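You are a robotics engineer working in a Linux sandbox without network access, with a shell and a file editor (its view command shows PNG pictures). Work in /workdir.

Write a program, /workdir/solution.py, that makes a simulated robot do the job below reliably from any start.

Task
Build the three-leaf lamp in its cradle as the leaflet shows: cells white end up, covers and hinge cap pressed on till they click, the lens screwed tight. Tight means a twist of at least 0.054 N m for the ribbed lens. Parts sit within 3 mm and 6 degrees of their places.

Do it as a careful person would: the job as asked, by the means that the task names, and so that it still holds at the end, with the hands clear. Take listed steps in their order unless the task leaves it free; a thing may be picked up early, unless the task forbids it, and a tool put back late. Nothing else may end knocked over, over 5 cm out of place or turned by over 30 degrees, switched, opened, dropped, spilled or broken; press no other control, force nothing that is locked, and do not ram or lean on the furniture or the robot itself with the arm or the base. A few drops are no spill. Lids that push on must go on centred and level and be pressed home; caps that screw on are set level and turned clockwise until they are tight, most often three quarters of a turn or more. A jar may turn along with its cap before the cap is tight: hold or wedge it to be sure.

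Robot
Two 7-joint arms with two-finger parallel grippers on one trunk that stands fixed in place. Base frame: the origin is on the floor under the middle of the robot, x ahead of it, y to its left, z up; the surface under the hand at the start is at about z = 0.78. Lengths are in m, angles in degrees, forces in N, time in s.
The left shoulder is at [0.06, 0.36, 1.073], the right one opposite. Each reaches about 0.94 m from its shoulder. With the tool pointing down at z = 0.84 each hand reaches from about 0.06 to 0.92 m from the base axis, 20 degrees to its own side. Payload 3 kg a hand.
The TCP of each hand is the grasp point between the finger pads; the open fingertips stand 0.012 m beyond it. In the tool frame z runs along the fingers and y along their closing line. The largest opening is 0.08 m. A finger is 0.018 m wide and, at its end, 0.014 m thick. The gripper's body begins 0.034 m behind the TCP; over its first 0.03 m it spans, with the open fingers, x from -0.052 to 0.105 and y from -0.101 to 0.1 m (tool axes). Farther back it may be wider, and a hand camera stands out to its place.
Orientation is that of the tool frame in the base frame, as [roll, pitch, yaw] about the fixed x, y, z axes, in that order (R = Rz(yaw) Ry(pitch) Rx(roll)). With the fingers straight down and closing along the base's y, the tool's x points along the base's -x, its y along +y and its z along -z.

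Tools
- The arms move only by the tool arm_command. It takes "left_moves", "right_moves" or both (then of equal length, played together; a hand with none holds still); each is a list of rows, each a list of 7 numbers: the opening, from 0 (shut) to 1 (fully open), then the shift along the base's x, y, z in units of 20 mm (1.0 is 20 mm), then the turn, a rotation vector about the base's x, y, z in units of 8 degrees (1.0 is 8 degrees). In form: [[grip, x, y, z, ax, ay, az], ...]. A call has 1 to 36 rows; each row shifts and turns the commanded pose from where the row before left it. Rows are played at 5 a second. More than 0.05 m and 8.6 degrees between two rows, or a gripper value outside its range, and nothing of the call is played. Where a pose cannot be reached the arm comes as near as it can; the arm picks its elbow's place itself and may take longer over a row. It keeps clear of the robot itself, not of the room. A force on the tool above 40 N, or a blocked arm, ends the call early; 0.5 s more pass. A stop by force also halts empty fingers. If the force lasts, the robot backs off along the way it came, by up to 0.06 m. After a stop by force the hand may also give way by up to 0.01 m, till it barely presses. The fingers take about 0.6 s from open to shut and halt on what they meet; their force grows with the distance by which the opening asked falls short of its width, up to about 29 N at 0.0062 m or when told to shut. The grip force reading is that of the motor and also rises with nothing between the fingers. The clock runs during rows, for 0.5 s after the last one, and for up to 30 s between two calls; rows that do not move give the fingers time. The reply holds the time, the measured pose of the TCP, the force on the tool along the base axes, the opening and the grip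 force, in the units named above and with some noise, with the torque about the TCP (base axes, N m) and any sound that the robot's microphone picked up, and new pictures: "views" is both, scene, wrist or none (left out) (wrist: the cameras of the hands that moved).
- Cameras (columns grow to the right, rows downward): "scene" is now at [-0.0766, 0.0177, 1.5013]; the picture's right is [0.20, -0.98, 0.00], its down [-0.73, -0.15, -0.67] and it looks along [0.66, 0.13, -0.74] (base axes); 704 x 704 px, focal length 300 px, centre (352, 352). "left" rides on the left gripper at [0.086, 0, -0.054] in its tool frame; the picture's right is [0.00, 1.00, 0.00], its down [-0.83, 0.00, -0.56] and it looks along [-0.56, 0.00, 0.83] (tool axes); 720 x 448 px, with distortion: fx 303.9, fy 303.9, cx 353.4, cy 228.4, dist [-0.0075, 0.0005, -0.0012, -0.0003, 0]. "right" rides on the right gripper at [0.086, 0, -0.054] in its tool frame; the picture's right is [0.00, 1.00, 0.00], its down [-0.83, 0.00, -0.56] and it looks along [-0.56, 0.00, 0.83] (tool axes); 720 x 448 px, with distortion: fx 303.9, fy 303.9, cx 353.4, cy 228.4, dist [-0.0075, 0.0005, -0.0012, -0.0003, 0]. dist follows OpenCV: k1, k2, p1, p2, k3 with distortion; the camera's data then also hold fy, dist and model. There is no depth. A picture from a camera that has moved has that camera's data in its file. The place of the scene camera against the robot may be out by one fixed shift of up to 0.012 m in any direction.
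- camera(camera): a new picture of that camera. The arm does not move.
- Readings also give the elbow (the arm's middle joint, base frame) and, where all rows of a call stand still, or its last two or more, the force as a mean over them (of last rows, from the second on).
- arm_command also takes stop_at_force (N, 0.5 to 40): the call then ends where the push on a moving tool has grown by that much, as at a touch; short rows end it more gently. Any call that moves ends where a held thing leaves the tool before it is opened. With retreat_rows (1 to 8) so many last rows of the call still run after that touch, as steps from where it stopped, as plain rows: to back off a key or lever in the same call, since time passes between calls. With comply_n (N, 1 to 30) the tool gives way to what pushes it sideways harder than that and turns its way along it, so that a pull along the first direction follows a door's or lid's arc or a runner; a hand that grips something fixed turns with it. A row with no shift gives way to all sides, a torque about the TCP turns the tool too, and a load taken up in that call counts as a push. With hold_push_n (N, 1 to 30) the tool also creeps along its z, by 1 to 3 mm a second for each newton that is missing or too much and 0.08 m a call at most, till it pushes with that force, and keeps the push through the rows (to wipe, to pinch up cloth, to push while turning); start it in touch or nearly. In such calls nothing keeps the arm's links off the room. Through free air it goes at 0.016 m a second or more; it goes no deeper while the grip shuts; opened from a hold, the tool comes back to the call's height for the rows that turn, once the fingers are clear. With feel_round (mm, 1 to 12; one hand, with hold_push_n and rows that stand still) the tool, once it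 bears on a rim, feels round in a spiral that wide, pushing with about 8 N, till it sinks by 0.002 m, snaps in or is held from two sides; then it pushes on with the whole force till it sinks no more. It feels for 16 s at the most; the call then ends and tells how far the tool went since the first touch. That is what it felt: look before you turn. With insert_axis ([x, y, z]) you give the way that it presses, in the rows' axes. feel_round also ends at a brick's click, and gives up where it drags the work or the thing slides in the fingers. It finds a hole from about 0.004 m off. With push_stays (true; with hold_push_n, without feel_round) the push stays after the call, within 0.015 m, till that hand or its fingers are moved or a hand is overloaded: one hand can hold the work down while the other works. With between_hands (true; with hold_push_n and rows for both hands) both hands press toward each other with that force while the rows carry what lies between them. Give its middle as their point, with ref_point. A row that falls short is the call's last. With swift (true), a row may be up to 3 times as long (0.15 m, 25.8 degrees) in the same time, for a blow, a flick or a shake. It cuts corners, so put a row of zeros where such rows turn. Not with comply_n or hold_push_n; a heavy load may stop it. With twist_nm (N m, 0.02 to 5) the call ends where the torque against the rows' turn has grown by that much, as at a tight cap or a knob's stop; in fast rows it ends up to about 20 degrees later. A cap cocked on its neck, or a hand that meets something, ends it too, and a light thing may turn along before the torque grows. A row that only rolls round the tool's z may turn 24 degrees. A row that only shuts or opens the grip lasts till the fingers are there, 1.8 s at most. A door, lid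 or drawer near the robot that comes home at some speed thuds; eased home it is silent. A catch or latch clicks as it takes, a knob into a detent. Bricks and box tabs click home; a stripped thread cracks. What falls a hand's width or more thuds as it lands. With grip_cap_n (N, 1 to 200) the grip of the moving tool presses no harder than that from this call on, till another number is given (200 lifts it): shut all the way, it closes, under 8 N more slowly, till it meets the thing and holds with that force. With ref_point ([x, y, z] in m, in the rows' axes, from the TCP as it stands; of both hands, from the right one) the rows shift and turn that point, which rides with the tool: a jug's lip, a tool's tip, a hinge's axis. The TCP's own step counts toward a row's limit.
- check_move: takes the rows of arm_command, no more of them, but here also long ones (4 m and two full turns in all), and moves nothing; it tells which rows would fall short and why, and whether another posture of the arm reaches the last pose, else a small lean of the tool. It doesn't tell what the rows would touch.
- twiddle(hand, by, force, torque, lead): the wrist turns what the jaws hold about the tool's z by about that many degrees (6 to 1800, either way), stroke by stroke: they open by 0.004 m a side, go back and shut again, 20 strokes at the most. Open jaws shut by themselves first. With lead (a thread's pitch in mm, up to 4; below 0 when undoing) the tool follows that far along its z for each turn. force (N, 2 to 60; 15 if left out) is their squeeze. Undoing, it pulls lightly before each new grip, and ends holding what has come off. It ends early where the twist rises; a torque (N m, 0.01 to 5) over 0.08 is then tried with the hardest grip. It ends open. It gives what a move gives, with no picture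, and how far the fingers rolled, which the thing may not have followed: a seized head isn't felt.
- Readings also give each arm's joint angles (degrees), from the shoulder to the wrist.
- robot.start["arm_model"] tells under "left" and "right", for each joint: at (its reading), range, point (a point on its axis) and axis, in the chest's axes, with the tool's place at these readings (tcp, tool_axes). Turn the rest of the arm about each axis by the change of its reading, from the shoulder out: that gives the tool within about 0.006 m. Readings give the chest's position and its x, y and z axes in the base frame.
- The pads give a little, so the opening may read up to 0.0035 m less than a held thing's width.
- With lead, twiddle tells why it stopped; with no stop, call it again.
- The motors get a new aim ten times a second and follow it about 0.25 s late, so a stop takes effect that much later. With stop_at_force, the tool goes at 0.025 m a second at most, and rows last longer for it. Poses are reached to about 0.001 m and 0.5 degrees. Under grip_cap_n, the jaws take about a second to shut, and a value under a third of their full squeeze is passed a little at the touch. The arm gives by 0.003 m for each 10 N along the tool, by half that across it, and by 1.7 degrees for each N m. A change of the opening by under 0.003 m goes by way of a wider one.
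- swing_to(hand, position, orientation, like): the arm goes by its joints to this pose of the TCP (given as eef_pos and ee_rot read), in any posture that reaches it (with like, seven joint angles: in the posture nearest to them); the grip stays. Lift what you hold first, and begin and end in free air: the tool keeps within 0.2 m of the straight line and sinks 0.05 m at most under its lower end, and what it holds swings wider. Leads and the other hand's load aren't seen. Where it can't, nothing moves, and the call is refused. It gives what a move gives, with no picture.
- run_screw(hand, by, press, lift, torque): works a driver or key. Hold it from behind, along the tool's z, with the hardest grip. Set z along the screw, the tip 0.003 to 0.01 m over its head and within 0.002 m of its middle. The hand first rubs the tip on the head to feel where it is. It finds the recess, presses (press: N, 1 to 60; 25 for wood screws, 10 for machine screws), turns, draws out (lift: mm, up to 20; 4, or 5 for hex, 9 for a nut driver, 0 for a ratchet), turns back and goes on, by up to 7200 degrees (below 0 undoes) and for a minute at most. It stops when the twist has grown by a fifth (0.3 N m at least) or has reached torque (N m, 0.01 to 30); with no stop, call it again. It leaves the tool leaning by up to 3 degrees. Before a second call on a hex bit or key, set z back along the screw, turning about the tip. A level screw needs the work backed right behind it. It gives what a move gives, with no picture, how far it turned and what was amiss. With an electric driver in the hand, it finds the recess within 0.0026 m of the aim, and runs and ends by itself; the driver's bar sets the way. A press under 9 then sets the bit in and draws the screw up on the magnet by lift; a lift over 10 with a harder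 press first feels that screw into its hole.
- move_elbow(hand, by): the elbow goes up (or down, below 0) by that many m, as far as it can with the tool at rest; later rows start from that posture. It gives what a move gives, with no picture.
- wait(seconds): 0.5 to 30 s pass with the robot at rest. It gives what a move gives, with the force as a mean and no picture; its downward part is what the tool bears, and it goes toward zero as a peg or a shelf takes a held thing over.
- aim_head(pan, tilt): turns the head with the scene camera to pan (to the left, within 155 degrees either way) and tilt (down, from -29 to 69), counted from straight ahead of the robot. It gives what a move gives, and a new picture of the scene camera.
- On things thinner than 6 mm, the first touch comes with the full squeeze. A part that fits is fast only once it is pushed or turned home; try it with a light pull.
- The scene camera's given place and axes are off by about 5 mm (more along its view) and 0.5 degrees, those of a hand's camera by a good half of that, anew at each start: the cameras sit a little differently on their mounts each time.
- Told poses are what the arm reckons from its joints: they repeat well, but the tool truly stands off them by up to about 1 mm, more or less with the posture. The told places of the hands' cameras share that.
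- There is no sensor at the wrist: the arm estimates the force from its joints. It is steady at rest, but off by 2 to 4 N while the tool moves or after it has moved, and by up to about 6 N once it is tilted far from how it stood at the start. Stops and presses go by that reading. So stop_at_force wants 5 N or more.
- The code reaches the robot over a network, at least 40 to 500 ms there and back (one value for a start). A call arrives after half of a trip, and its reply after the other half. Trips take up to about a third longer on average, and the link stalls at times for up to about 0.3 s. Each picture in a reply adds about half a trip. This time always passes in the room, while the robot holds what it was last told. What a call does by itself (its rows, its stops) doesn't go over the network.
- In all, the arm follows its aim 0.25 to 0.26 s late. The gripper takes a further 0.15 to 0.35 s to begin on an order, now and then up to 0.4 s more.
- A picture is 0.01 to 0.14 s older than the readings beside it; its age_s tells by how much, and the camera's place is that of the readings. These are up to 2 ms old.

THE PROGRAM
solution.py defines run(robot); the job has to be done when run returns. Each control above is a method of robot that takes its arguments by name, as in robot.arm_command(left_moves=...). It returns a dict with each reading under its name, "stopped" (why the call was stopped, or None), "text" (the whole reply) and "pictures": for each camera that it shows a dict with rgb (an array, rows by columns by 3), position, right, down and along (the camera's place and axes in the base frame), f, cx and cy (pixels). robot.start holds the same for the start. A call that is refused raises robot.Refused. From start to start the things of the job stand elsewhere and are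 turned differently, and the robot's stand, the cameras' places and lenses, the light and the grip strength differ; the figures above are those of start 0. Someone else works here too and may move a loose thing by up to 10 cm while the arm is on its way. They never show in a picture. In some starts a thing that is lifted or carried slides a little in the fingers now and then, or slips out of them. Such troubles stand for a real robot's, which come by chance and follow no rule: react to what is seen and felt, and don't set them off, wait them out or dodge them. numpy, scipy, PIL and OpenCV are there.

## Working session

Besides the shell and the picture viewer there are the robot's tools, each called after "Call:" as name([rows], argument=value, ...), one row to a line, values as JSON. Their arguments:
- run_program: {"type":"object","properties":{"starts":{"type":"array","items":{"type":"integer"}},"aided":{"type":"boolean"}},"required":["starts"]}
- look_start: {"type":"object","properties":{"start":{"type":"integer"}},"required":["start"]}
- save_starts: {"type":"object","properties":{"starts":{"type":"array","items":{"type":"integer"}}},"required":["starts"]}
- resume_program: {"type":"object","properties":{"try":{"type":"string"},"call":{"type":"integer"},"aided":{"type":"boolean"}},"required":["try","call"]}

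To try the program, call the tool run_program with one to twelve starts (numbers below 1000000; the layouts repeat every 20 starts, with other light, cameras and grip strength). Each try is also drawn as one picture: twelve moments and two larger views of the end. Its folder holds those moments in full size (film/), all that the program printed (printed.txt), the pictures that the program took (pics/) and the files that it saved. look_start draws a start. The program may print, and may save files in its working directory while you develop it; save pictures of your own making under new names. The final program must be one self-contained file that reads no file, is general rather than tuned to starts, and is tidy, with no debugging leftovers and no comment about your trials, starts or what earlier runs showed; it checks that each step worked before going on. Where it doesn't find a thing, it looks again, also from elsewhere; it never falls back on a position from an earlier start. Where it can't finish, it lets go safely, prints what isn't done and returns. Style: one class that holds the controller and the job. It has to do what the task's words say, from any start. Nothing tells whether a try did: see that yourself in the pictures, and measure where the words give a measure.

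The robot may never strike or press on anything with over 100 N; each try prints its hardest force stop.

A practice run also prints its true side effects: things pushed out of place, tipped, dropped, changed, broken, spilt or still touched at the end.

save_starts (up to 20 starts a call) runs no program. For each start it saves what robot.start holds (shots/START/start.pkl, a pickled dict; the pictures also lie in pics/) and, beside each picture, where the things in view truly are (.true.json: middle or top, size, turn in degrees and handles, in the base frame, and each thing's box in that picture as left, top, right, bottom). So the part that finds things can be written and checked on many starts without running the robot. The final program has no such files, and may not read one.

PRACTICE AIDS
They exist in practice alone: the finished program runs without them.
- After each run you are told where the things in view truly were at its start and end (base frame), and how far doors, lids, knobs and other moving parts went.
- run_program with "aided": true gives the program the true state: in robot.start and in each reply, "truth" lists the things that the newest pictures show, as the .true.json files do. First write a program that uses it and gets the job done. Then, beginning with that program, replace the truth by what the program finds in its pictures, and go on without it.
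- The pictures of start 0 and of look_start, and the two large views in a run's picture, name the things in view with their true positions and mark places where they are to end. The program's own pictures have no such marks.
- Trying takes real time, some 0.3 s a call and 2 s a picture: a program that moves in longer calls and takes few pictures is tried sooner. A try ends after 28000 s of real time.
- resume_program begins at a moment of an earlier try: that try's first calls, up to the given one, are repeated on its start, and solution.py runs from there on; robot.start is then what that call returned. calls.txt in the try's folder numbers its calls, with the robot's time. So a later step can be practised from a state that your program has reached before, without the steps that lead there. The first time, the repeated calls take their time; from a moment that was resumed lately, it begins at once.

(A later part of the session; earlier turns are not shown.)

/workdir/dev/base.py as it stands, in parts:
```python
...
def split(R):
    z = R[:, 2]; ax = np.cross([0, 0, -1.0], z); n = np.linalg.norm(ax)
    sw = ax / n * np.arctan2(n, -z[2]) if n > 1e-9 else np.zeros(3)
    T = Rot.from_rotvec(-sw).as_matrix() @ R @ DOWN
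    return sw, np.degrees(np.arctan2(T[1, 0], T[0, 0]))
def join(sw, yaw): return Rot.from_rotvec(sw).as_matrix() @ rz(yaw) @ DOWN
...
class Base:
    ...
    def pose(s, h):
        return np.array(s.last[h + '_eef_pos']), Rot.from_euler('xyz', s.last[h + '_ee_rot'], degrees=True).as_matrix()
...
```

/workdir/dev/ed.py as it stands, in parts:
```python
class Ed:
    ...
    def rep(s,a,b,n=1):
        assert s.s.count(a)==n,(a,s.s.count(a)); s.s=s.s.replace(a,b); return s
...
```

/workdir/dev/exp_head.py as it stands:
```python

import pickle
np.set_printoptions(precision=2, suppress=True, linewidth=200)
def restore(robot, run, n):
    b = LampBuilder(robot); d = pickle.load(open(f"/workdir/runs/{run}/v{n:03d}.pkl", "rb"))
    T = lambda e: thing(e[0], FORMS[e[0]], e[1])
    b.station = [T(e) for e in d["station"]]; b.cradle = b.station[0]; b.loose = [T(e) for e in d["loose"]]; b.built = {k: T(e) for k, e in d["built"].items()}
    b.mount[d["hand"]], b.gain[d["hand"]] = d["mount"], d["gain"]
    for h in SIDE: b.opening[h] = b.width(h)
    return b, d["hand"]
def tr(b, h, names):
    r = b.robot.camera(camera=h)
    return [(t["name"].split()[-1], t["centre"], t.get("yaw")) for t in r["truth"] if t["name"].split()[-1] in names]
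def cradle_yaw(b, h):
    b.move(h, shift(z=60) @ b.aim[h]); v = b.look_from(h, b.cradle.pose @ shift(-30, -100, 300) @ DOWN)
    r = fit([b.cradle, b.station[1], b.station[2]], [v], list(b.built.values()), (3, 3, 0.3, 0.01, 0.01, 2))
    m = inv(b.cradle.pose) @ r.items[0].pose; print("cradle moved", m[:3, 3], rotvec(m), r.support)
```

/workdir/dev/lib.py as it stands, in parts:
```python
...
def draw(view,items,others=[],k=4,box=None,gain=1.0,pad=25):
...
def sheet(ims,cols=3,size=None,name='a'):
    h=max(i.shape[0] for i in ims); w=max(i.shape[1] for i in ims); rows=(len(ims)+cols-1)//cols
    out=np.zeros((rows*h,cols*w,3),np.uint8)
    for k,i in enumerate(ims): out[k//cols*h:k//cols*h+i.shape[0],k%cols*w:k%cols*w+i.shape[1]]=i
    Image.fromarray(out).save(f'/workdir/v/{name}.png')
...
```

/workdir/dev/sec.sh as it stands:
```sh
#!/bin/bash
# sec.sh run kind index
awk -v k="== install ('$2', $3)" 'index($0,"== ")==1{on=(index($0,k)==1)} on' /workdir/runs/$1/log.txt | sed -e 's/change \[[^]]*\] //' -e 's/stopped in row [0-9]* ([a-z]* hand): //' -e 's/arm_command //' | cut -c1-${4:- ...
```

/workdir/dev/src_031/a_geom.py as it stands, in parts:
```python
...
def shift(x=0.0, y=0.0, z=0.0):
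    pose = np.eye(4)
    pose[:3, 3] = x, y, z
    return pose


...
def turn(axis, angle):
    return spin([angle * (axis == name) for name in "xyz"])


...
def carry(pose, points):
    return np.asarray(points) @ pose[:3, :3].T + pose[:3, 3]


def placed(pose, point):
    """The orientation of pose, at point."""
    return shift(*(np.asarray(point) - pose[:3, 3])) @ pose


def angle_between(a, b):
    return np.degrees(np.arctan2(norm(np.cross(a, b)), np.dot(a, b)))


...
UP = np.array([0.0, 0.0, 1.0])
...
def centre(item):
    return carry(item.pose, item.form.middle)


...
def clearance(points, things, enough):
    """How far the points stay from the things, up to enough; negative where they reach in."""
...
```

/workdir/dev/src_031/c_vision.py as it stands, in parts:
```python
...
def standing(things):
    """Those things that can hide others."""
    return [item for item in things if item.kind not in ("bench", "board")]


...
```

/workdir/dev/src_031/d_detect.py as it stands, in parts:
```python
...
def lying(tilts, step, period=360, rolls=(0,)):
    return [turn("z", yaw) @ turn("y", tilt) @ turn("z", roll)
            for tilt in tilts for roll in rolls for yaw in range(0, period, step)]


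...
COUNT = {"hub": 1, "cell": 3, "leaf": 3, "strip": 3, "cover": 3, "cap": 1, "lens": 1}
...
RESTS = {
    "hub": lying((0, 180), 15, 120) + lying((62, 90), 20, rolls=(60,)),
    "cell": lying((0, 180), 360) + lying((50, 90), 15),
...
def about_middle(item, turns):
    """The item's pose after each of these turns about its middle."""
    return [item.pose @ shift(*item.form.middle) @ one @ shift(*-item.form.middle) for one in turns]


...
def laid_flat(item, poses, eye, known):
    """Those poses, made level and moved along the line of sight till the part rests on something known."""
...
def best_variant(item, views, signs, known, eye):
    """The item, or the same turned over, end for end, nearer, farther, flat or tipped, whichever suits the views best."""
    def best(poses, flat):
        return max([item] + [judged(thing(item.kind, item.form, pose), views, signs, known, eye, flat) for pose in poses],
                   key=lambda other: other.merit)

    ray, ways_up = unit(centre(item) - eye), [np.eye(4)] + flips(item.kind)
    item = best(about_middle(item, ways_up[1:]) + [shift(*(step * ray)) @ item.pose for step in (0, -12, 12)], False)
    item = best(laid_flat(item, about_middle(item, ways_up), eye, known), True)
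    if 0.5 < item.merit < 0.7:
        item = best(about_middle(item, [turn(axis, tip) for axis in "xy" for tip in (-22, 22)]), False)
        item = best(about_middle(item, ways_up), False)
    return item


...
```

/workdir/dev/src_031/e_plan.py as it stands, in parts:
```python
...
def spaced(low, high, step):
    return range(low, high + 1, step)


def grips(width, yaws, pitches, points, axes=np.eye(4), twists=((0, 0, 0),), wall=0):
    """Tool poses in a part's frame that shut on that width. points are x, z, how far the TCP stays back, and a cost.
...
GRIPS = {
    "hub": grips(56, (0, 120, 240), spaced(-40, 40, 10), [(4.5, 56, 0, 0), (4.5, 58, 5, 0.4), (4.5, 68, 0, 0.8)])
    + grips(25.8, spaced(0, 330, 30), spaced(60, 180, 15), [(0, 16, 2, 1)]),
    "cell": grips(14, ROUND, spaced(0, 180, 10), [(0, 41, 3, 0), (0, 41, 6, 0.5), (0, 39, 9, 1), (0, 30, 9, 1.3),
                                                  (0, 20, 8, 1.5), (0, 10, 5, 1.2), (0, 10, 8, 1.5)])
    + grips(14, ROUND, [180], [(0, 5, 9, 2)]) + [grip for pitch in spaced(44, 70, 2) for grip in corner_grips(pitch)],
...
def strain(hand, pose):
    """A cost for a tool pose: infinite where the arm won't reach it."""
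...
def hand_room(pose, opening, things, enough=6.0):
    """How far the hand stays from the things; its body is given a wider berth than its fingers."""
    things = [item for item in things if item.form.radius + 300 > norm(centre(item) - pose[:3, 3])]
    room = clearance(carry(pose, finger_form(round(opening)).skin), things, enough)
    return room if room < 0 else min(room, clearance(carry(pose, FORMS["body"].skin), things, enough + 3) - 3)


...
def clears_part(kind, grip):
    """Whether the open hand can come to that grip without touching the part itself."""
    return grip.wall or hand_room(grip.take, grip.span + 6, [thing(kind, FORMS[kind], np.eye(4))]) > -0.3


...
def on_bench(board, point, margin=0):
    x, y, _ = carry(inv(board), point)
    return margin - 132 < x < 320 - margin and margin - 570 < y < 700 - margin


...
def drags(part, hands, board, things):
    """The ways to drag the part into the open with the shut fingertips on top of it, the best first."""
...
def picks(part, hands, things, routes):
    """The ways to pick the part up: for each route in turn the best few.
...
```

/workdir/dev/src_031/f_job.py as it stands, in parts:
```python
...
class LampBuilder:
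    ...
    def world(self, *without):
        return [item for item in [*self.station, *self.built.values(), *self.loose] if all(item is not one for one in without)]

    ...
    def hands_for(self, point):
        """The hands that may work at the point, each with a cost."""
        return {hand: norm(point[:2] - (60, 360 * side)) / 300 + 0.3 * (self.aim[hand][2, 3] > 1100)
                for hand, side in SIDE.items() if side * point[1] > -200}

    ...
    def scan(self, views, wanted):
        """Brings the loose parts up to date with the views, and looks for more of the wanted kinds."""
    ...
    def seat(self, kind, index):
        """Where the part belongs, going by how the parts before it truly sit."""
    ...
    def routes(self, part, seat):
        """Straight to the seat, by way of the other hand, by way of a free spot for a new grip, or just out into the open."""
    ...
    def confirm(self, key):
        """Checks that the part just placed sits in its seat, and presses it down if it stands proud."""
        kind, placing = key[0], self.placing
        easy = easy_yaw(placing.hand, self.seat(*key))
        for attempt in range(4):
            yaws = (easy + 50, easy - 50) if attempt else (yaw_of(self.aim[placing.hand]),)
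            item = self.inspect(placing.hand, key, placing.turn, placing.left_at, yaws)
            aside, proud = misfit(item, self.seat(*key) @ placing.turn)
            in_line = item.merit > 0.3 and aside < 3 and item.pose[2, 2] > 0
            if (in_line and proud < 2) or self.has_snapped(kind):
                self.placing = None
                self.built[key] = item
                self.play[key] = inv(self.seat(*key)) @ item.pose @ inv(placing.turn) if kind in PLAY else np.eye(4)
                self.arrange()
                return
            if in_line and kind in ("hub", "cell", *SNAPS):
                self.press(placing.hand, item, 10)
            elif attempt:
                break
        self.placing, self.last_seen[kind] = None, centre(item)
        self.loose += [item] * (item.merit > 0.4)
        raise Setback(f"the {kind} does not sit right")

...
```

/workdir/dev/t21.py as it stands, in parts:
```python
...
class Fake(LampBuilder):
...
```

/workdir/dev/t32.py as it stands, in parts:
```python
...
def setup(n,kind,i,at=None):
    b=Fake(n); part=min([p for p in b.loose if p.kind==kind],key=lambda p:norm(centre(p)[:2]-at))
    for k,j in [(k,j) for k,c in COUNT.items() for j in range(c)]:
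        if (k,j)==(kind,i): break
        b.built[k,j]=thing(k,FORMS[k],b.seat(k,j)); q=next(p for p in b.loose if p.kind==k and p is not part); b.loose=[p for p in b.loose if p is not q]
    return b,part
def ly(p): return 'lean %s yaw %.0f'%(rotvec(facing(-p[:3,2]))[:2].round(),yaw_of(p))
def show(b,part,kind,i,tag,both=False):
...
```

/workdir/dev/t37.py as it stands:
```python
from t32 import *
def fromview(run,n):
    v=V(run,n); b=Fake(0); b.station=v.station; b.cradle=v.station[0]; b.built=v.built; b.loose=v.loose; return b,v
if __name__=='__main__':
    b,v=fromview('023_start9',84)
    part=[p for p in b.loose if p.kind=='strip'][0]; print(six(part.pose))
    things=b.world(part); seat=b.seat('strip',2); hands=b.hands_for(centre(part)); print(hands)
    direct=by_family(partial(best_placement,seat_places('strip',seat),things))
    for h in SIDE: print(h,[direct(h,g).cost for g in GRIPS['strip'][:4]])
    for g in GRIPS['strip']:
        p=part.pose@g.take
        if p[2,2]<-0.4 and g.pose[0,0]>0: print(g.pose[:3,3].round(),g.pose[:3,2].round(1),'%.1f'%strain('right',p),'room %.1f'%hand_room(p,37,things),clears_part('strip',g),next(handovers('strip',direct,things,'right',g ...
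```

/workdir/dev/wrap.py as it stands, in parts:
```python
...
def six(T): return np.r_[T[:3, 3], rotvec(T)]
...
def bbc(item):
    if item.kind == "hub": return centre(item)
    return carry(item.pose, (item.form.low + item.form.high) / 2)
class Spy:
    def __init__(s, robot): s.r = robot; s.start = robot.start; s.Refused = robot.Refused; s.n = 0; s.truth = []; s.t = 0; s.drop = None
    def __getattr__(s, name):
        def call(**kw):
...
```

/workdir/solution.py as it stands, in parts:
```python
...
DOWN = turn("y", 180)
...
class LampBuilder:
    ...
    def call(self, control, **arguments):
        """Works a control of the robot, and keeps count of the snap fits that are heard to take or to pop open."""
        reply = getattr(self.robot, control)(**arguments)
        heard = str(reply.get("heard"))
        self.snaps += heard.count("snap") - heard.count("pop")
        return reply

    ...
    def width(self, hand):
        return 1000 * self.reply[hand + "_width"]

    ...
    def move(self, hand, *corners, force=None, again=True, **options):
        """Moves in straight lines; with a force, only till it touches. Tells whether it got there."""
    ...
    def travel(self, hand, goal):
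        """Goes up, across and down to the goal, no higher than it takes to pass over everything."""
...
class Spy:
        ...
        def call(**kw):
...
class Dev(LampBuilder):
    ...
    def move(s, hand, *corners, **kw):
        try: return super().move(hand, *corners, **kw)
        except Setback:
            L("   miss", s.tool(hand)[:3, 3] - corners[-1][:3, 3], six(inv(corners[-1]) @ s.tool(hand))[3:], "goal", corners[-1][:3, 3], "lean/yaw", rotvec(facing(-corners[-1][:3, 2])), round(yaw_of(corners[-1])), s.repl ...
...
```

View /workdir/v/a.png

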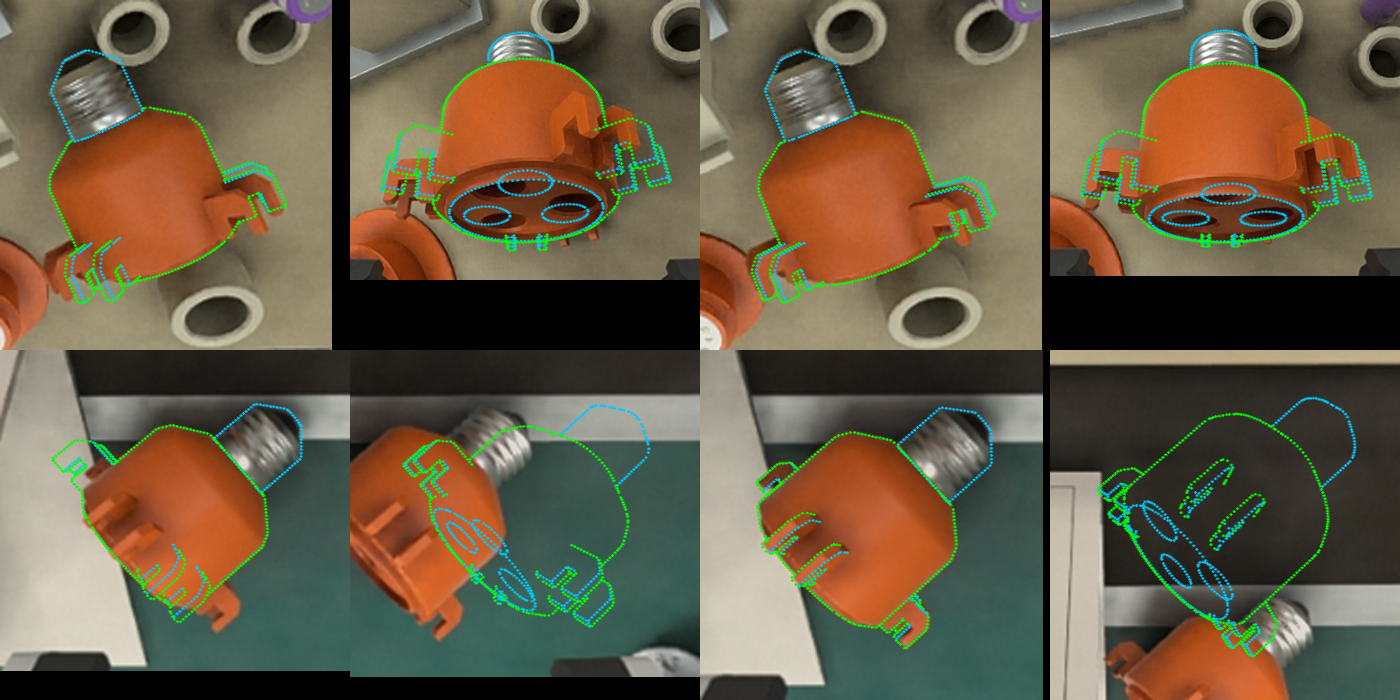

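```bash
cd /workdir/dev; python - <<'E'
from ed import Ed
with Ed('src/d_detect.py') as e:
    e.rep('''    item = best(laid_flat(item, about_middle(item, ways_up), eye, known), True)
''','''    if item.kind == "hub":
        item = best(about_middle(item, [turn("z", roll) for roll in range(15, 120, 15)]), False)
        item = best([item.pose], False)
    item = best(laid_flat(item, about_middle(item, ways_up), eye, known), True)
''')
    e.rep('lying((62, 90), 20, rolls=(60,))','lying((62, 90), 20, rolls=(0, 60))')
with Ed('src/e_plan.py') as e:
    e.rep('''    + grips(25.8, spaced(0, 330, 30), spaced(60, 180, 15), [(0, 16, 2, 1)]),
''','''    + grips(56, spaced(0, 345, 15), (50, 62, 75, 90, 105), [(0, 49, 2, 1), (0, 49, 7, 1.6)])
    + grips(25.8, spaced(0, 330, 30), spaced(60, 180, 15), [(0, 16, 2, 1), (0, 17, 8, 2)]),
''')
with Ed('src/f_job.py') as e:
    e.rep('''        self.loose += [item] * (item.merit > 0.4)
''','''        if item.merit > 0.4:
            self.loose.append(item)
''')
E
cat > t50.py <<'E'
from t37 import *
ims=[]
for run,ns in (('031_start43',(18,19)),('031_start43',(21,22)),('031_start43',(27,28)),('031_start48',(18,19)),('031_start48',(26,27)),('031_start48',(34,35))):
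    vs=[V(run,n) for n in ns]; b,v=fromview(run,ns[1]); b.loose=[p for p in b.loose if p.kind!='hub']; b.last_seen={}
    t=time.time(); b.scan(vs,['hub']); hs=[p for p in b.loose if p.kind=='hub']
    print(run,ns,[(round(h.merit,2),round(angle_between(h.pose[:3,2],UP)),centre(h).round()) for h in hs],'%.0fs'%(time.time()-t))
    ims.append(draw(vs[1],hs[:1],[],k=230))
    if ns[0] in(18,27): show(b,hs[0],'hub',0,run,True)
sheet(ims,6)
E
python t50.py | cut -c1-330
```

```text
031_start43 (18, 19) [(np.float64(0.89), 61, array([545., 204., 813.]))] 3s
031_start43 hub direct 1s left cost 4.4 [ 4.  0. 56.] [ 0.5   0.   -0.87] twist [0. 0. 0.] [0. 0. 0.] open 70 room 6.0 lean [-14.  28.] yaw 33 | then lean [  0. -30.] yaw 0 0
031_start43 hub aside 5s left cost 4.2 [ 4.  0. 56.] [ 0.5   0.   -0.87] twist [0. 0. 0.] [0. 0. 0.] open 70 room 6.0 lean [-14.  28.] yaw 33 | then lean [-26. -15.] yaw -60 [635. 254. 844.]
031_start43 (21, 22) [(np.float64(0.89), 61, array([545., 202., 813.]))] 3s
031_start43 (27, 28) [(np.float64(0.89), 62, array([545., 193., 813.]))] 3s
031_start43 hub direct 1s left cost 5.0 [-2.  4. 56.] [ 0.25 -0.43 -0.87] twist [ 0. -0.  0.] [-0. -0.  0.] open 70 room 3.3 lean [-20.  32.] yaw 166 | then lean [-0. 30.] yaw 0 0
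031_start43 hub aside 10s left cost 4.4 [-2.  4. 56.] [ 0.25 -0.43 -0.87] twist [-0.  0. -0.] [ 0. -0.  0.] open 70 room 3.3 lean [-20.  32.] yaw -14 | then lean [-26. -15.] yaw -60 [631. 262. 844.]
031_start48 (18, 19) [(np.float64(0.89), 62, array([798., 311., 806.]))] 3s
031_start48 hub NONE 0s drag ('left', 'lean [0. 0.] yaw -30', array([-70.,   0.,   0.])) 1s
031_start48 (26, 27) [(np.float64(0.89), 62, array([791., 308., 806.]))] 3s
031_start48 (34, 35) [(np.float64(0.91), 61, array([792., 308., 805.]))] 3s
```

View /workdir/v/a.png

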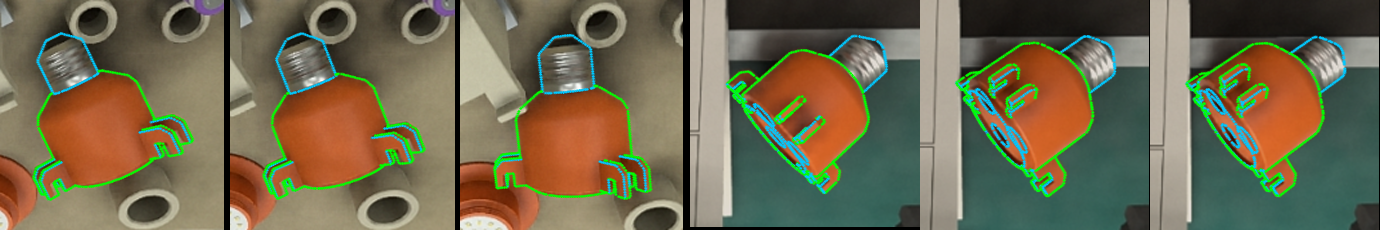

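```bash
cd /workdir/dev; cat > t51.py <<'E'
from t37 import *
def diag(b,part,n=8):
    things=b.world(part); hands=b.hands_for(centre(part)); R=[]
    for h in hands:
      for g in GRIPS[part.kind]:
        p=part.pose@g.take
        if p[2,2]<-0.4 and strain(h,p)<9:
            o=min(g.span+7,80); rs=[(t.kind,round(min(hand_room(p@shift(z=-k),o,[t]) for k in (0,18,40)),1)) for t in things if norm(centre(t)-p[:3,3])<t.form.radius+300]
            R.append((min(r for _,r in rs),h,g,p,[r for r in rs if r[1]<2]))
    print(len(R),'options')
    for r,h,g,p,rs in sorted(R,key=lambda e:-e[0])[:n]: print('%.1f'%r,h,g.width,g.pose[:3,3].round(),g.pose[:3,2].round(1),ly(p),clears_part(part.kind,g),rs)
if __name__=='__main__':
    vs=[V('031_start48',n) for n in (18,19)]; b,v=fromview('031_start48',19); b.loose=[p for p in b.loose if p.kind!='hub']; b.last_seen={}
    b.scan(vs,['hub']); part=[p for p in b.loose if p.kind=='hub'][0]
    print([(t.kind,six(inv(b.cradle.pose)@t.pose).round()) for t in b.station if t.kind=='leaflet'],six(inv(b.cradle.pose)@part.pose).round(),part.pose[:3,2])
    diag(b,part)
    sheet([raw(x) for x in vs],2)
E
python t51.py | cut -c1-250
```

```text
[('leaflet', array([180.,   0.,  -8.,   0.,  -0.,  -0.]))] [230. 290.   0.  61.  15.  32.] [ 0.46 -0.75  0.48]
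102 options
1.5 left 56 [-2.  7. 49.] [ 0.3 -1.   0. ] lean [-13. -31.] yaw -53 False [('leaflet', 1.5)]
0.4 left 56 [-1.  2. 49.] [ 0.3 -1.   0. ] lean [-13. -31.] yaw -53 False [('leaflet', 0.4)]
0.3 left 25.8 [ 0.  8. 17.] [-0. -1.  0.] lean [-22. -19.] yaw -57 True [('surroundings', 0.3)]
-1.1 left 25.8 [ 0.  2. 16.] [-0. -1.  0.] lean [-22. -19.] yaw -57 True [('bench', 0.9), ('rails', 1.9), ('surroundings', -1.1)]
-1.6 left 56 [ 0.  2. 50.] [-0.  -1.  -0.3] lean [ -9. -11.] yaw -57 False [('surroundings', -1.6), ('leaflet', -1.5)]
-1.6 left 25.8 [ 0.  7. 21.] [-0.  -0.9 -0.5] lean [ 3. -2.] yaw -56 False [('surroundings', -1.6)]
-1.7 left 56 [ 0.  7. 51.] [-0.  -1.  -0.3] lean [ -9. -11.] yaw -57 True [('surroundings', -1.7), ('leaflet', -1.0)]
-2.0 left 56 [-3.  6. 49.] [ 0.5 -0.9  0. ] lean [ -3. -43.] yaw -49 False [('board', 1.2), ('bench', 0.3), ('rails', 1.1), ('leaflet', -2.0)]
```

View /workdir/v/a.png

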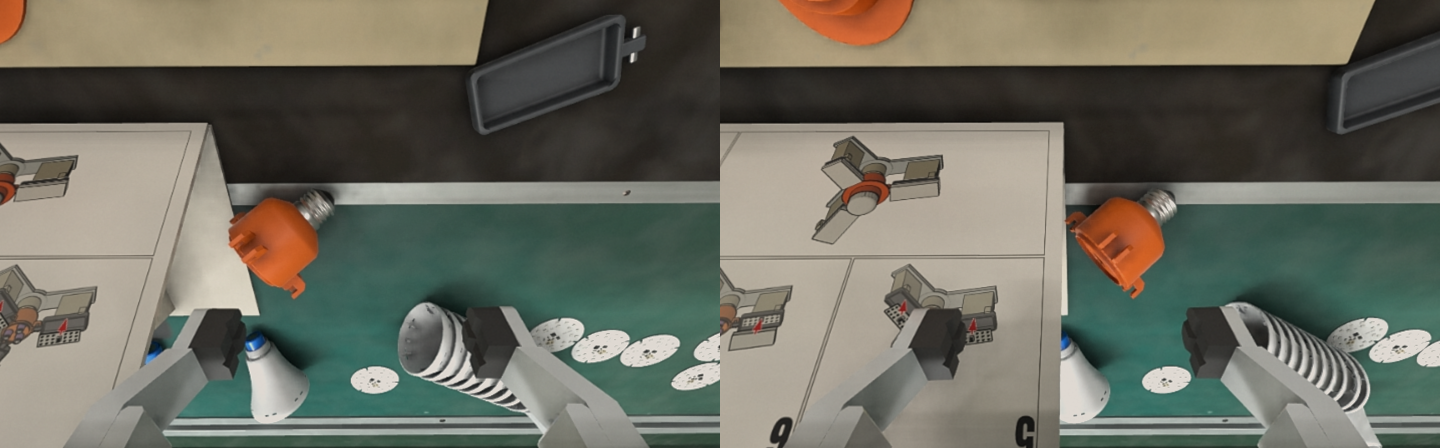

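```bash
cd /workdir/dev; cat > mc.py <<'E'
import os; os.environ['OMP_NUM_THREADS']=os.environ['OPENBLAS_NUM_THREADS']='1'
from t51 import *
cv2.setNumThreads(1)
def sample_case(kind,seed):
    r=np.random.default_rng(seed); n=seed%20; i=int(r.integers(COUNT[kind]))
    b0=Fake(n); c=[p for p in b0.loose if p.kind==kind]; p0=c[r.integers(len(c))]
    b,part=setup(n,kind,i,centre(p0)[:2]); others=b.world(part); c0=centre(part)
    for _ in range(200):
        a,d=r.uniform(0,360),r.uniform(30,100); rest=turn('z',r.uniform(0,360))
        lie=kind in('hub','cell') and r.random()<0.7
        if lie: rest=rest@turn('y',62 if kind=='hub' else 90)@turn('z',r.uniform(0,360)); d+=r.uniform(0,25)
        xy=c0[:2]+d*np.array([np.cos(np.radians(a)),np.sin(np.radians(a))])
        if not on_bench(b.cradle.pose,np.r_[xy,788],15): continue
        pts=carry(rest,part.form.skin); m=carry(rest,part.form.middle); low=carry(rest,part.form.corners)[:,2].min()
        for lv in (780,788):
            pose=placed(rest,np.r_[xy-m[:2],lv-low+0.05]); P=carry(pose,part.form.skin)
            if clearance(P,others,3)>-0.1 and clearance(P,[t for t in standing(others) if t.kind!='rails'],5)>3:
                x,y,_=carry(inv(b.cradle.pose),np.r_[xy,788])
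                if lv==780 or(-96<x<144 and abs(y)<380): part.pose=pose; return b,part,i,n,lie
    return None
def one(a):
    kind,seed=a; c=sample_case(kind,seed)
    if not c: return None
    b,part,i,n,lie=c; t=time.time(); things=b.world(part); hands=b.hands_for(centre(part))
    q=next(picks(part,hands,things,b.routes(part,b.seat(kind,i))),None)
    route=q.route if q else 'drag' if next(drags(part,hands,b.cradle.pose,things),None) else 'NONE'
    return kind,seed,lie,route,carry(inv(b.cradle.pose),centre(part)).round().astype(int)[:2].tolist(),round(time.time()-t)
if __name__=='__main__':
    from multiprocessing import Pool
    N=int(sys.argv[1])
    with Pool(2) as pool:
        for kind in sys.argv[2:]:
            R=[r for r in pool.map(one,[(kind,s) for s in range(N)],1) if r]
            print(kind,dict(Counter((r[2],r[3]) for r in R)),'max t',max(r[5] for r in R),flush=True)
            print('   ',[(r[1],r[3],r[4]) for r in R if r[3] in('drag','NONE')],flush=True)
E
nohup python mc.py 100 hub cell leaf strip cover cap lens > mc1.txt 2>&1 &
cd ..; dev/sec.sh 031_start46 strip 2 215 | sed -e 's/bias.*//' | head -14;  dev/sec.sh 031_start44 leaf 1 215 | sed -e 's/bias.*//' | head -32
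```

```text
== install ('strip', 2) call 248 t 411.9 cpu 79 v 86 snaps 0
  located v88 strip 1.21 flat (553.2 -55.0 797.5 | yaw 89.9 tilt 0.1) e-t [ 0.2 -0.   0.1] y-90.0 t0
  plan direct right cost 8.19 grip [-0.   0.   7.8] [ 0.  0. -1.] cam -1.0 twist [0. 0. 0.] w 30 open 44 drop 16 cpu 2
   #257 right [554.1 -54.7 805.4] F [-2.7, -1.6, -0.5] w 0.0435 stop: None heard: None
  grasp v89 (552.5 -54.9 798.0 | yaw 90.0 tilt 0.1) e-t [-0.5  0.1  0.6] y-90.0 t0 width 28.7
   held v90 to place (-1.3 -0.4 45.4 | yaw 0.2 tilt 4.8) e-t [ 0.1 -0.2  0.8] y-120.0 t5 
   held v91 to place (0.1 0.5 48.0 | yaw -0.3 tilt 0.4) e-t [ 0.3 -0.6  1.4] y-121.0 t1 
   held v92 to place (-0.1 -0.3 26.4 | yaw 0.2 tilt 0.0) e-t [-0.  -1.3  0.8] y-120.0 t0 
   held v93 to place (-0.2 -0.2 23.1 | yaw 0.2 tilt 0.2) e-t [-0.2 -1.3  1.5] y-120.0 t0 
   #270 right [410.4  77.5 886.1] F [-2.2, -0.7, 0.2] w 0.0287 stop: None heard: None
   held v94 to place (-0.0 -0.3 19.8 | yaw 0.3 tilt 0.3) e-t [-0.  -0.2  1.3] y-120.0 t0 
  inspect v95 0.90 (2.9 -0.4 5.5 | yaw 0.5 tilt 7.4) misfit 3.3 10.4 e-t [-0.3 -0.1  1.1] y-120.0 t8 
  inspect v97 0.95 (2.5 -0.4 5.5 | yaw 0.4 tilt 8.0) misfit 3.0 10.8 e-t [-0.3 -0.4  1.1] y-120.0 t8 
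Traceback (most recent call last):
== install ('leaf', 1) call 153 t 278.2 cpu 59 v 54 snaps 0
  located v56 leaf 1.08 flat (665.0 387.7 779.6 | yaw -178.2 tilt 0.0) e-t [1.7 0.5 0.1] y2.0 t0
  plan direct left cost 4.35 grip [-0.   0.  14.5] [ 0.  0. -1.] cam -1.0 twist [0. 0. 0.] w 40 open 54 drop 0 cpu 1
   #162 left [663.5 387.6 795. ] F [1.2, -1.1, -0.3] w 0.0539 stop: None heard: None
  grasp v57 (664.6 387.5 780.0 | yaw -178.1 tilt 0.1) e-t [1.3 0.3 0.5] y2.0 t0 width 39.1
   held v58 to place (0.1 0.2 34.6 | yaw -0.2 tilt 0.4) e-t [ 1.3 -0.7 -0.2] y119.0 t0 
   held v59 to place (-0.4 0.5 12.6 | yaw 0.2 tilt 0.1) e-t [ 1.4 -0.2 -0.1] y119.0 t0 
   held v60 to place (-0.3 0.6 9.6 | yaw 0.2 tilt 0.1) e-t [ 0.5 -0.2 -0.2] y119.0 t0 
   held v61 to place (-0.2 0.5 9.5 | yaw 0.1 tilt 0.1) e-t [ 0.5 -0.3 -0.3] y119.0 t0 
   held v62 to place (-0.2 0.5 9.5 | yaw 0.2 tilt 0.1) e-t [ 0.5 -0.3 -0.3] y119.0 t0 
   held v63 to place (0.3 0.3 9.6 | yaw -0.2 tilt 0.0) e-t [ 1.4  0.1 -0.2] y119.0 t0 
   #178 left [559.2  22.4 879.4] F [1.0, 0.6, 1.1] w 0.0391 stop: F heard: None
   held v64 to place (0.6 0.2 7.4 | yaw -0.3 tilt 0.3) e-t [ 0.6 -0.1 -0.4] y119.0 t0 
   held v65 to place (0.4 -0.0 18.9 | yaw -0.3 tilt 0.4) e-t [ 1.3 -0.1 -0.9] y119.0 t0 
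   held v66 to place (-0.3 0.8 13.1 | yaw 0.0 tilt 0.5) e-t [ 0.6 -0.2  0.3] y119.0 t0 
   held v67 to place (0.6 0.1 10.2 | yaw 0.2 tilt 0.4) e-t [ 0.5 -0.1 -0.6] y119.0 t1 
   held v68 to place (0.3 -0.1 9.7 | yaw 0.1 tilt 0.2) e-t [ 1.1  0.  -0.1] y119.0 t1 
   #188 left [558.8  22.8 878.9] F [0.9, 1.7, -0.1] w 0.0391 stop: F heard: None
   held v69 to place (-0.0 -0.0 7.1 | yaw 0.1 tilt 0.4) e-t [1.1 0.3 0.3] y119.0 t1 
   held v70 to place (0.2 -0.1 18.8 | yaw 0.1 tilt 0.3) e-t [1.1 0.1 0. ] y119.0 t1 
   held v71 to place (-0.2 0.6 13.0 | yaw 0.1 tilt 0.6) e-t [ 0.6 -0.3  0.2] y119.0 t1 
   held v72 to place (-0.2 0.9 9.9 | yaw 0.1 tilt 0.3) e-t [ 0.8 -0.2  0.1] y119.0 t0 
   #196 left [559.3  23.1 871.8] F [0.9, 0.6, 0.1] w 0.0391 stop: F heard: None
   held v73 to place (-0.2 0.7 -0.1 | yaw 0.1 tilt 0.3) e-t [ 0.6 -0.2  0.1] y119.0 t0 
  inspect v74 0.74 (-1.3 0.2 -0.1 | yaw -0.7 tilt 0.2) misfit 1.7 0.1 e-t [ 0.5 -0.1  0.1] y119.0 t0 
```

```bash
cd /workdir; cat > dev/land.py <<'E'
import glob,re,sys,numpy as np
for d in sorted(glob.glob('/workdir/runs/0[2-9]*')):
    if d[14:17]<sys.argv[1]: continue
    L=open(d+'/log.txt').read().split('\n'); on=False; out=[]
    for l in L:
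        if l.startswith('== '): on="'strip'" in l; first=None; done=False
        if not on: continue
        if l.startswith('  plan'): w=re.search(r' w (\d+)',l).group(1); first=None
        if l.startswith('   held'):
            last=re.search(r'to place \(([^|]*)\|',l).group(1).split()
            if first is None: first=np.array(re.search(r'change \[([^]]*)\]',l).group(1).split(),float)
        if l.startswith('  inspect') and not done and w=='30':
            done=True; a=re.search(r'\(([^|]*)\|',l).group(1).split(); out.append(f"[{first[3]:.0f},{first[4]:.0f}] {last[0]},{last[1]},{float(last[2]):.0f}>{a[0]},{a[1]}")
    print(d[14:],' | '.join(out))
E
python dev/land.py 029; cat dev/mc1.txt
```

```text
029_start12 [-0,0] -0.7,1.0,20>0.4,-0.6 | [-1,0] -0.3,-0.4,20>-0.2,-0.0 | [-1,0] -3.3,0.2,20>0.5,0.4
029_start18 [-5,0] -0.5,-0.1,20>-0.2,0.3 | [4,0] 0.7,0.8,21>0.6,0.3
029_start21 [3,-0] 0.8,0.1,20>0.8,0.5 | [4,-0] -0.7,-0.1,20>0.4,-0.1 | [-3,-0] -0.0,0.0,20>0.6,0.0
029_start9 [0,0] 0.4,0.9,20>0.1,-0.2 | [-4,0] 0.6,0.3,20>0.5,-0.8 | [-1,-0] 0.1,-0.6,20>0.7,-0.1
030_start22 [-3,-0] -0.9,1.5,20>-0.2,-0.5
030_start24 [3,-0] 0.8,-0.2,20>0.4,-0.6
030_start25 
030_start27 
031_start40 [2,0] 0.5,0.7,20>0.5,-0.3 | [4,-0] 1.0,0.1,20>0.6,0.6 | [-1,0] 0.1,-0.4,20>-0.5,-0.1
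031_start41 [2,0] -0.1,0.3,20>0.4,-0.3 | [-4,-0] 0.7,1.6,20>0.8,0.3 | [-2,0] -0.4,-0.3,20>0.3,-0.4
031_start43 
031_start44 [4,0] 0.7,-0.3,20>0.4,-0.0 | [-2,0] 0.3,-0.1,20>0.5,0.4
031_start46 [2,-0] -0.2,-0.1,20>-0.4,0.0 | [-6,-0] -0.3,0.2,24>0.6,0.2 | [5,0] -0.0,-0.3,20>2.9,-0.4
031_start48 
031_start55 [-4,0] 0.4,0.5,20>0.3,0.2 | [2,0] -0.2,-0.6,20>0.3,-0.3 | [5,0] -0.1,-0.1,21>0.2,0.1
031_start57 [5,-0] 1.2,-0.3,20>0.7,-0.7 | [-3,0] -0.9,0.3,20>-0.3,0.3 | [3,0] 0.1,0.1,20>-0.4,0.4
```

```bash
cd /workdir; dev/sec.sh 031_start57 cover 0 215 | sed -e 's/bias.*//' | head -14; grep -A14 "== press_home" runs/031_start57/log.txt | head -15 | cut -c1-170 | sed -e 's/stopped in row [0-9]* ([a-z]* hand): //'; dev/sec.sh 031_start57 cover 1 215 | sed -e 's/bias.*//' | tail -4;  grep -n "heard" runs/031_start57/calls.txt | head -3; sed -n '300,303p' runs/031_start57/calls.txt | cut -c1-200
```

```text
== install ('cover', 0) call 307 t 562.7 cpu 123 v 102 snaps 0
  located v104 cover 0.96  (543.8 -233.0 785.9 | yaw 95.9 tilt 12.1) e-t [0.4 0.  1.2] y96.0 t16
  plan direct right cost 2.63 grip [-0.  0. 17.] [ 0.  0. -1.] cam -1.0 twist [0. 0. 0.] w 40 open 54 drop 0 cpu 0
   #316 right [ 540.7 -232.9  801.5] F [-0.2, 0.0, -2.8] w 0.054 stop: None heard: None
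  grasp v105 (544.2 -232.3 785.5 | yaw 95.7 tilt 13.5) e-t [0.7 0.8 0.8] y96.0 t16 width 39.1
   held v106 to place (1.9 -0.5 32.8 | yaw -0.4 tilt 2.5) e-t [ 1.2 -0.3  1. ] y-2.0 t4 
   held v107 to place (-0.0 -0.5 9.8 | yaw 0.3 tilt 0.9) e-t [ 1.3 -0.5  0.1] y-1.0 t1 
   held v108 to place (-0.2 -0.0 7.3 | yaw 0.8 tilt 0.3) e-t [ 1.2 -0.1  0.5] y0.0 t0 
   #326 right [737.  -49.8 882.7] F [1.2, 0.1, 0.6] w 0.0391 stop: F heard: None
   held v109 to place (0.7 0.1 0.6 | yaw 0.8 tilt 0.2) e-t [ 1.  -0.   0.9] y0.0 t0 
  inspect v110 0.94 (0.5 -0.2 -0.3 | yaw 0.3 tilt 0.4) misfit 0.8 -0.0 e-t [ 0.5  0.5 -0.1] y0.0 t0 
== press_home () call 331 t 601.8 cpu 127 v 110 snaps 0
  press cover 30
   #333 arm_command right [739.5 -48.7 891. ] F [-1.7, -0.7, 2.0] w 0.0 stop: F heard: None
  inspect v111 0.94 (-1.1 0.1 -0.1 | yaw 0.3 tilt 0.3) misfit 1.3 0.1 e-t [ 0.9 -0.4  0.1] y0.0 t0 bias [0.2 0.3 0.1] hub [-0.5  0.3  0.3]
  press cover 30
   #338 arm_command right [739.5 -49.2 891. ] F [1.4, -0.1, 2.7] w 0.0 stop: F heard: None
  inspect v112 0.94 (-1.3 -0.1 0.0 | yaw 0.2 tilt 0.2) misfit 1.4 0.1 e-t [ 0.3 -0.2  0.2] y0.0 t0 bias [0.2 0.3 0.1] hub [-0.5  0.4  0.2]
  press cover 30
   #343 arm_command right [739.2 -49.7 891. ] F [0.0, -0.7, 4.1] w 0.0 stop: F heard: None
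== install ('cover', 1) call 344 t 625.7 cpu 128 v 112 snaps 1
  located v114 cover 0.96  (563.2 -438.9 787.0 | yaw 119.3 tilt 8.9) e-t [0.4 0.2 0.4] y119.0 t10
  plan direct right cost 2.36 grip [-0.  0. 17.] [ 0.  0. -1.] cam -1.0 twist [0. 0. 0.] w 40 open 54 drop 0 cpu 0
   #353 arm_command right [ 563.7 -441.1  803.5] F [0.3, 1.0, -0.3] w 0.0536 stop: None heard: None
  grasp v115 (563.3 -438.7 786.9 | yaw 119.3 tilt 8.6) e-t [0.4 0.3 0.3] y119.0 t10 width 39.5
   held v116 change [-1.   0.5 -1.6  3.8  1.9 -1.5] to place (0.1 -1.0 33.8 | yaw 1.3 tilt 4.3) e-t [-0.1  1.1  1. ] y121.0 t4 bias [0.2 0.3 0.1] hub [-0.9  0.4  0.3]
   held v118 to place (0.2 -0.2 7.3 | yaw 0.1 tilt 0.1) e-t [-0.3  0.9  0.5] y120.0 t0 
   #363 right [610.4  24.2 883. ] F [-1.1, -0.3, -1.3] w 0.0395 stop: F heard: snap
   held v119 to place (-0.1 -0.9 2.0 | yaw -0.0 tilt 0.3) e-t [-0.6  1.   0.2] y120.0 t0 
  inspect v120 0.94 (0.3 -0.2 -0.0 | yaw -0.2 tilt 0.3) misfit 0.6 0.2 e-t [-0.5  1.1  0.2] y120.0 t0 
300 555.5 s arm_command
301 555.8 s camera
302 557.6 s arm_command
303 557.9 s camera
```

```bash
cd /workdir; dev/sec.sh 031_start55 cell 1 215 | sed -e 's/bias.*//' | head -12; dev/sec.sh 031_start55 leaf 0 215 | sed -e 's/bias.*//' | head -12;  cat dev/mc1.txt
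```

```text
== install ('cell', 1) call 74 t 139.5 cpu 40 v 28 snaps 0
  located v30 cell 0.77 flat (604.0 204.6 787.6 | yaw 0.8 tilt 0.0) e-t [ 1.  -0.4 -1.2] y-90.0 t0
  plan direct left cost 2.57 grip [-0. -0. 44.] [ 0.  0. -1.] cam -0.7 twist [0. 0. 0.] w 14 open 28 drop 10 cpu 1
   #83 left [603.7 202.9 831.5] F [-0.6, 0.3, 1.7] w 0.0278 stop: None heard: None
  grasp v31 (604.0 203.1 787.7 | yaw -108.4 tilt 0.0) e-t [ 1.  -1.9 -1.1] y-90.0 t0 width 13.2
   miss [-0.5 -0.1 -0.2] [ 0.1 -0.   0.1] goal [603.9 203.  871.6] lean/yaw [-0.  0.  0.] -63 [13.3, 20.1, 2.8, 124.0, -1.5, 36.0, -46.5] [-0.5, 0.5, -0.3] w 0.0
  SETBACK the cell slipped out of the fingers call 85 v 31
== install ('cell', 1) call 87 t 160.2 cpu 43 v 31 snaps 0
  located v33 cell 0.82 flat (604.3 249.6 787.6 | yaw 0.3 tilt 0.0) e-t [ 1.3 -0.4 -1.2] y-90.0 t0
  plan direct left cost 2.54 grip [-0. -0. 44.] [ 0.  0. -1.] cam -0.3 twist [ 0.  0. -0.] w 14 open 28 drop 10 cpu 1
   #96 left [604.  248.3 831.7] F [-1.2, -0.2, 2.4] w 0.028 stop: None heard: None
  grasp v34 (603.9 248.2 787.8 | yaw -133.4 tilt 0.0) e-t [ 0.9 -1.8 -1. ] y-90.0 t0 width 13.2
== install ('leaf', 0) call 137 t 228.6 cpu 52 v 48 snaps 0
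  located v50 leaf 1.04  (593.3 439.1 786.4 | yaw -105.9 tilt 7.9) e-t [ 0.6 -1.  -0.4] y74.0 t8
  plan direct left cost 2.86 grip [ 0.  -0.  14.5] [-0.  0. -1.] cam 1.0 twist [0. 0. 0.] w 40 open 54 drop 0 cpu 0
   #146 left [592.8 440.7 801.8] F [-1.5, -1.3, 1.5] w 0.0536 stop: None heard: None
  grasp v51 (593.0 439.5 787.1 | yaw -106.0 tilt 7.9) e-t [ 0.3 -0.6  0.4] y74.0 t8 width 39.2
   #148 left [592.5 441.2 841.7] F [-1.6, 0.9, -1.4] w 0.0 stop: the held thing left the tool heard: None
   miss [-0.5 -0.  -0.2] [-0.2 -0.1  0. ] goal [593.1 441.3 841.4] lean/yaw [-7.8  0.7  0. ] 74 [5.5, 22.0, -14.9, 127.1, 22.6, 35.7, 46.8] [-1.6, 0.9, -1.4] w 0.0
  SETBACK the leaf slipped out of the fingers call 148 v 51
== install ('leaf', 0) call 150 t 252.2 cpu 55 v 51 snaps 0
  located v53 leaf 1.02 flat (779.6 378.3 787.7 | yaw 92.8 tilt 0.0) e-t [ 0.3 -0.4  0.2] y-87.0 t0
  plan direct left cost 2.89 grip [ 0.  -0.  14.5] [-0.  0. -1.] cam 1.0 twist [0. 0. 0.] w 40 open 54 drop 0 cpu 0
   #159 left [779.8 378.5 803.1] F [-0.2, -0.1, 1.0] w 0.054 stop: None heard: None
```

```bash
cd /workdir; cat src/[a-f]_*.py dev/exp_head.py > solution.py; cat >> solution.py <<'E'
def run(robot):
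    b, h = restore(robot, "031_start57", 112)
    print(tr(b, h, ("cover", "leaf")))
    c = b.built["cover", 0].pose
    g = c @ shift(z=17) @ DOWN
    b.opening[h] = 54.0
    b.travel(h, g @ shift(z=-30)); b.move(h, g, force=8)
    b.reply = b.call("arm_command", **{h + "_moves": [[0] * 7] * 3}, grip_cap_n=8); b.opening[h] = 0.0; print(b.width(h), b.reply.get("heard"))
    for k in range(3):
        b.move(h, shift(z=3) @ b.aim[h], force=20); print(b.reply.get("heard"), b.reply[h + "_ft_force"], [t for t in tr(b, h, ("cover", "leaf")) if t[1][0] > 0.7 and abs(t[1][1] + 0.05) < 0.02])
E
```

```text
(no output)
```

Call:
resume_program(try="031_start57", call=344, aided=true)

```text
start 57: the program crashed; ended at 626 s after 1 calls; force stops 0; side effects: none; picture: runs/032_start57/film.png
truly, at the start (base frame, m): orange hub middle [0.592, 0.227, 0.825], turned -4.0 degrees; purple cell middle [0.662, 0.27, 0.813], turned -85.0 degrees; grey leaf middle [0.608, 0.356, 0.791], turned -165.0 degrees; light strip middle [0.597, -0.255, 0.8], turned -90.0 degrees; purple cell middle [0.603, 0.15, 0.813], turned -90.0 degrees; grey leaf middle [0.865, 0.293, 0.787], turned 116.0 degrees; light strip middle [0.675, -0.255, 0.8], turned -90.0 degrees; purple cell middle [0.82, -0.028, 0.801], turned -58.0 degrees; grey leaf middle [0.728, 0.392, 0.786], turned 11.0 degrees; light strip middle [0.753, -0.255, 0.8], turned -90.0 degrees; opal cover middle [0.563, -0.44, 0.793], turned 119.0 degrees; opal cover middle [0.754, -0.457, 0.791], turned -108.0 degrees; opal cover middle [0.543, -0.233, 0.791], turned 96.0 degrees; orange hinge cap middle [0.743, 0.046, 0.801], turned -90.0 degrees; ribbed lens middle [0.743, -0.142, 0.801], turned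 -90.0 degrees; lamp cradle middle [0.672, -0.05, 0.825], turned -90.0 degrees
truly, at the end (base frame, m): orange hub middle [0.648, -0.044, 0.833], turned 30.0 degrees; purple cell middle [0.659, -0.036, 0.857], turned -117.0 degrees; grey leaf middle [0.612, 0.019, 0.863], turned 120.0 degrees; light strip middle [0.737, -0.048, 0.862], turned -1.0 degrees; purple cell middle [0.637, -0.049, 0.857], turned -139.0 degrees; grey leaf middle [0.612, -0.118, 0.863], turned -120.0 degrees; light strip middle [0.608, 0.024, 0.862], turned -60.0 degrees; purple cell middle [0.658, -0.061, 0.857], turned -142.0 degrees; grey leaf middle [0.731, -0.049, 0.863], turned 0.0 degrees; light strip middle [0.608, -0.124, 0.862], turned -120.0 degrees; opal cover middle [0.563, -0.44, 0.793], turned 119.0 degrees; opal cover middle [0.754, -0.457, 0.791], turned -108.0 degrees; opal cover middle [0.737, -0.049, 0.872], turned 0.0 degrees; orange hinge cap middle [0.743, 0.046, 0.801], turned -90.0 degrees; ribbed lens middle [0.743, -0.142, 0.801], turned -90.0 degrees; lamp cradle middle [0.672, -0.05, 0.825], turned -90.0 degrees
truly, parts that move: green press button slides from 0 (shut) to 5 (open) mm: -0 at the start, -0 to -0 on the way, -0 at the end
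[('leaf', [0.612, 0.019, 0.863], 120.0), ('leaf', [0.612, -0.118, 0.863], -120.0), ('leaf', [0.731, -0.049, 0.863], 0.0), ('cover', [0.563, -0.44, 0.793], 119.0), ('cover', [0.754, -0.457, 0.791], -108.0), ('cover', [0.737, -0.049, 0.872], 0.0)]
Traceback (most recent call last):
  File "solution.py", line 1818, in run
    c = b.built["cover", 0].pose
        ~~~~~~~^^^^^^^^^^^^
KeyError: ('cover', 0)
```

```bash
cd /workdir; sed -i 's/    c = b.built\["cover", 0\].pose/    c = b.seat("cover", 0)/' solution.py; cat dev/mc1.txt
```

```text
hub {(False, 'direct'): 46, (True, 'direct'): 43, (True, 'drag'): 2, (True, 'aside'): 3, (True, 'over'): 6} max t 6
    [(4, 'drag', [-10, 127]), (52, 'drag', [3, 213])]
```

Call:
resume_program(try="031_start57", call=344, aided=true)

```text
start 57: the program ran to its end; ended at 642 s after 10 calls; force stops 0; side effects: tl cover3 is still touched; picture: runs/033_start57/film.png
truly, at the start (base frame, m): orange hub middle [0.592, 0.227, 0.825], turned -4.0 degrees; purple cell middle [0.662, 0.27, 0.813], turned -85.0 degrees; grey leaf middle [0.608, 0.356, 0.791], turned -165.0 degrees; light strip middle [0.597, -0.255, 0.8], turned -90.0 degrees; purple cell middle [0.603, 0.15, 0.813], turned -90.0 degrees; grey leaf middle [0.865, 0.293, 0.787], turned 116.0 degrees; light strip middle [0.675, -0.255, 0.8], turned -90.0 degrees; purple cell middle [0.82, -0.028, 0.801], turned -58.0 degrees; grey leaf middle [0.728, 0.392, 0.786], turned 11.0 degrees; light strip middle [0.753, -0.255, 0.8], turned -90.0 degrees; opal cover middle [0.563, -0.44, 0.793], turned 119.0 degrees; opal cover middle [0.754, -0.457, 0.791], turned -108.0 degrees; opal cover middle [0.543, -0.233, 0.791], turned 96.0 degrees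; orange hinge cap middle [0.743, 0.046, 0.801], turned -90.0 degrees; ribbed lens middle [0.743, -0.142, 0.801], turned -90.0 degrees; lamp cradle middle [0.672, -0.05, 0.825], turned -90.0 degrees
truly, at the end (base frame, m): orange hub middle [0.648, -0.044, 0.833], turned 30.0 degrees; purple cell middle [0.659, -0.036, 0.857], turned -117.0 degrees; grey leaf middle [0.612, 0.019, 0.863], turned 120.0 degrees; purple cell middle [0.637, -0.049, 0.857], turned -139.0 degrees; grey leaf middle [0.612, -0.118, 0.863], turned -120.0 degrees; light strip middle [0.608, 0.024, 0.862], turned -60.0 degrees; purple cell middle [0.658, -0.061, 0.857], turned -142.0 degrees; grey leaf middle [0.731, -0.049, 0.872], turned -1.0 degrees; light strip middle [0.608, -0.124, 0.862], turned -120.0 degrees; opal cover middle [0.563, -0.44, 0.793], turned 119.0 degrees; opal cover middle [0.754, -0.457, 0.791], turned -108.0 degrees; opal cover middle [0.737, -0.049, 0.881], turned 0.0 degrees; orange hinge cap middle [0.743, 0.046, 0.801], turned -90.0 degrees; ribbed lens middle [0.743, -0.142, 0.801], turned -90.0 degrees; lamp cradle middle [0.672, -0.05, 0.825], turned -90.0 degrees; beige kit board middle [0.675, -0.05, 0.796], turned -90.0 degrees
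[('leaf', [0.612, 0.019, 0.863], 120.0), ('leaf', [0.612, -0.118, 0.863], -120.0), ('leaf', [0.731, -0.049, 0.863], 0.0), ('cover', [0.563, -0.44, 0.793], 119.0), ('cover', [0.737, -0.049, 0.872], 0.0)]
39.5 None
None [-0.9, -0.3, -0.4] [('leaf', [0.731, -0.049, 0.866], -1.0), ('cover', [0.737, -0.049, 0.875], 0.0)]
None [-1.3, 0.4, -1.1] [('leaf', [0.731, -0.049, 0.869], -1.0), ('cover', [0.737, -0.049, 0.878], 0.0)]
None [-0.8, 1.3, -1.5] [('leaf', [0.731, -0.049, 0.872], -1.0), ('cover', [0.737, -0.049, 0.881], 0.0)]
```

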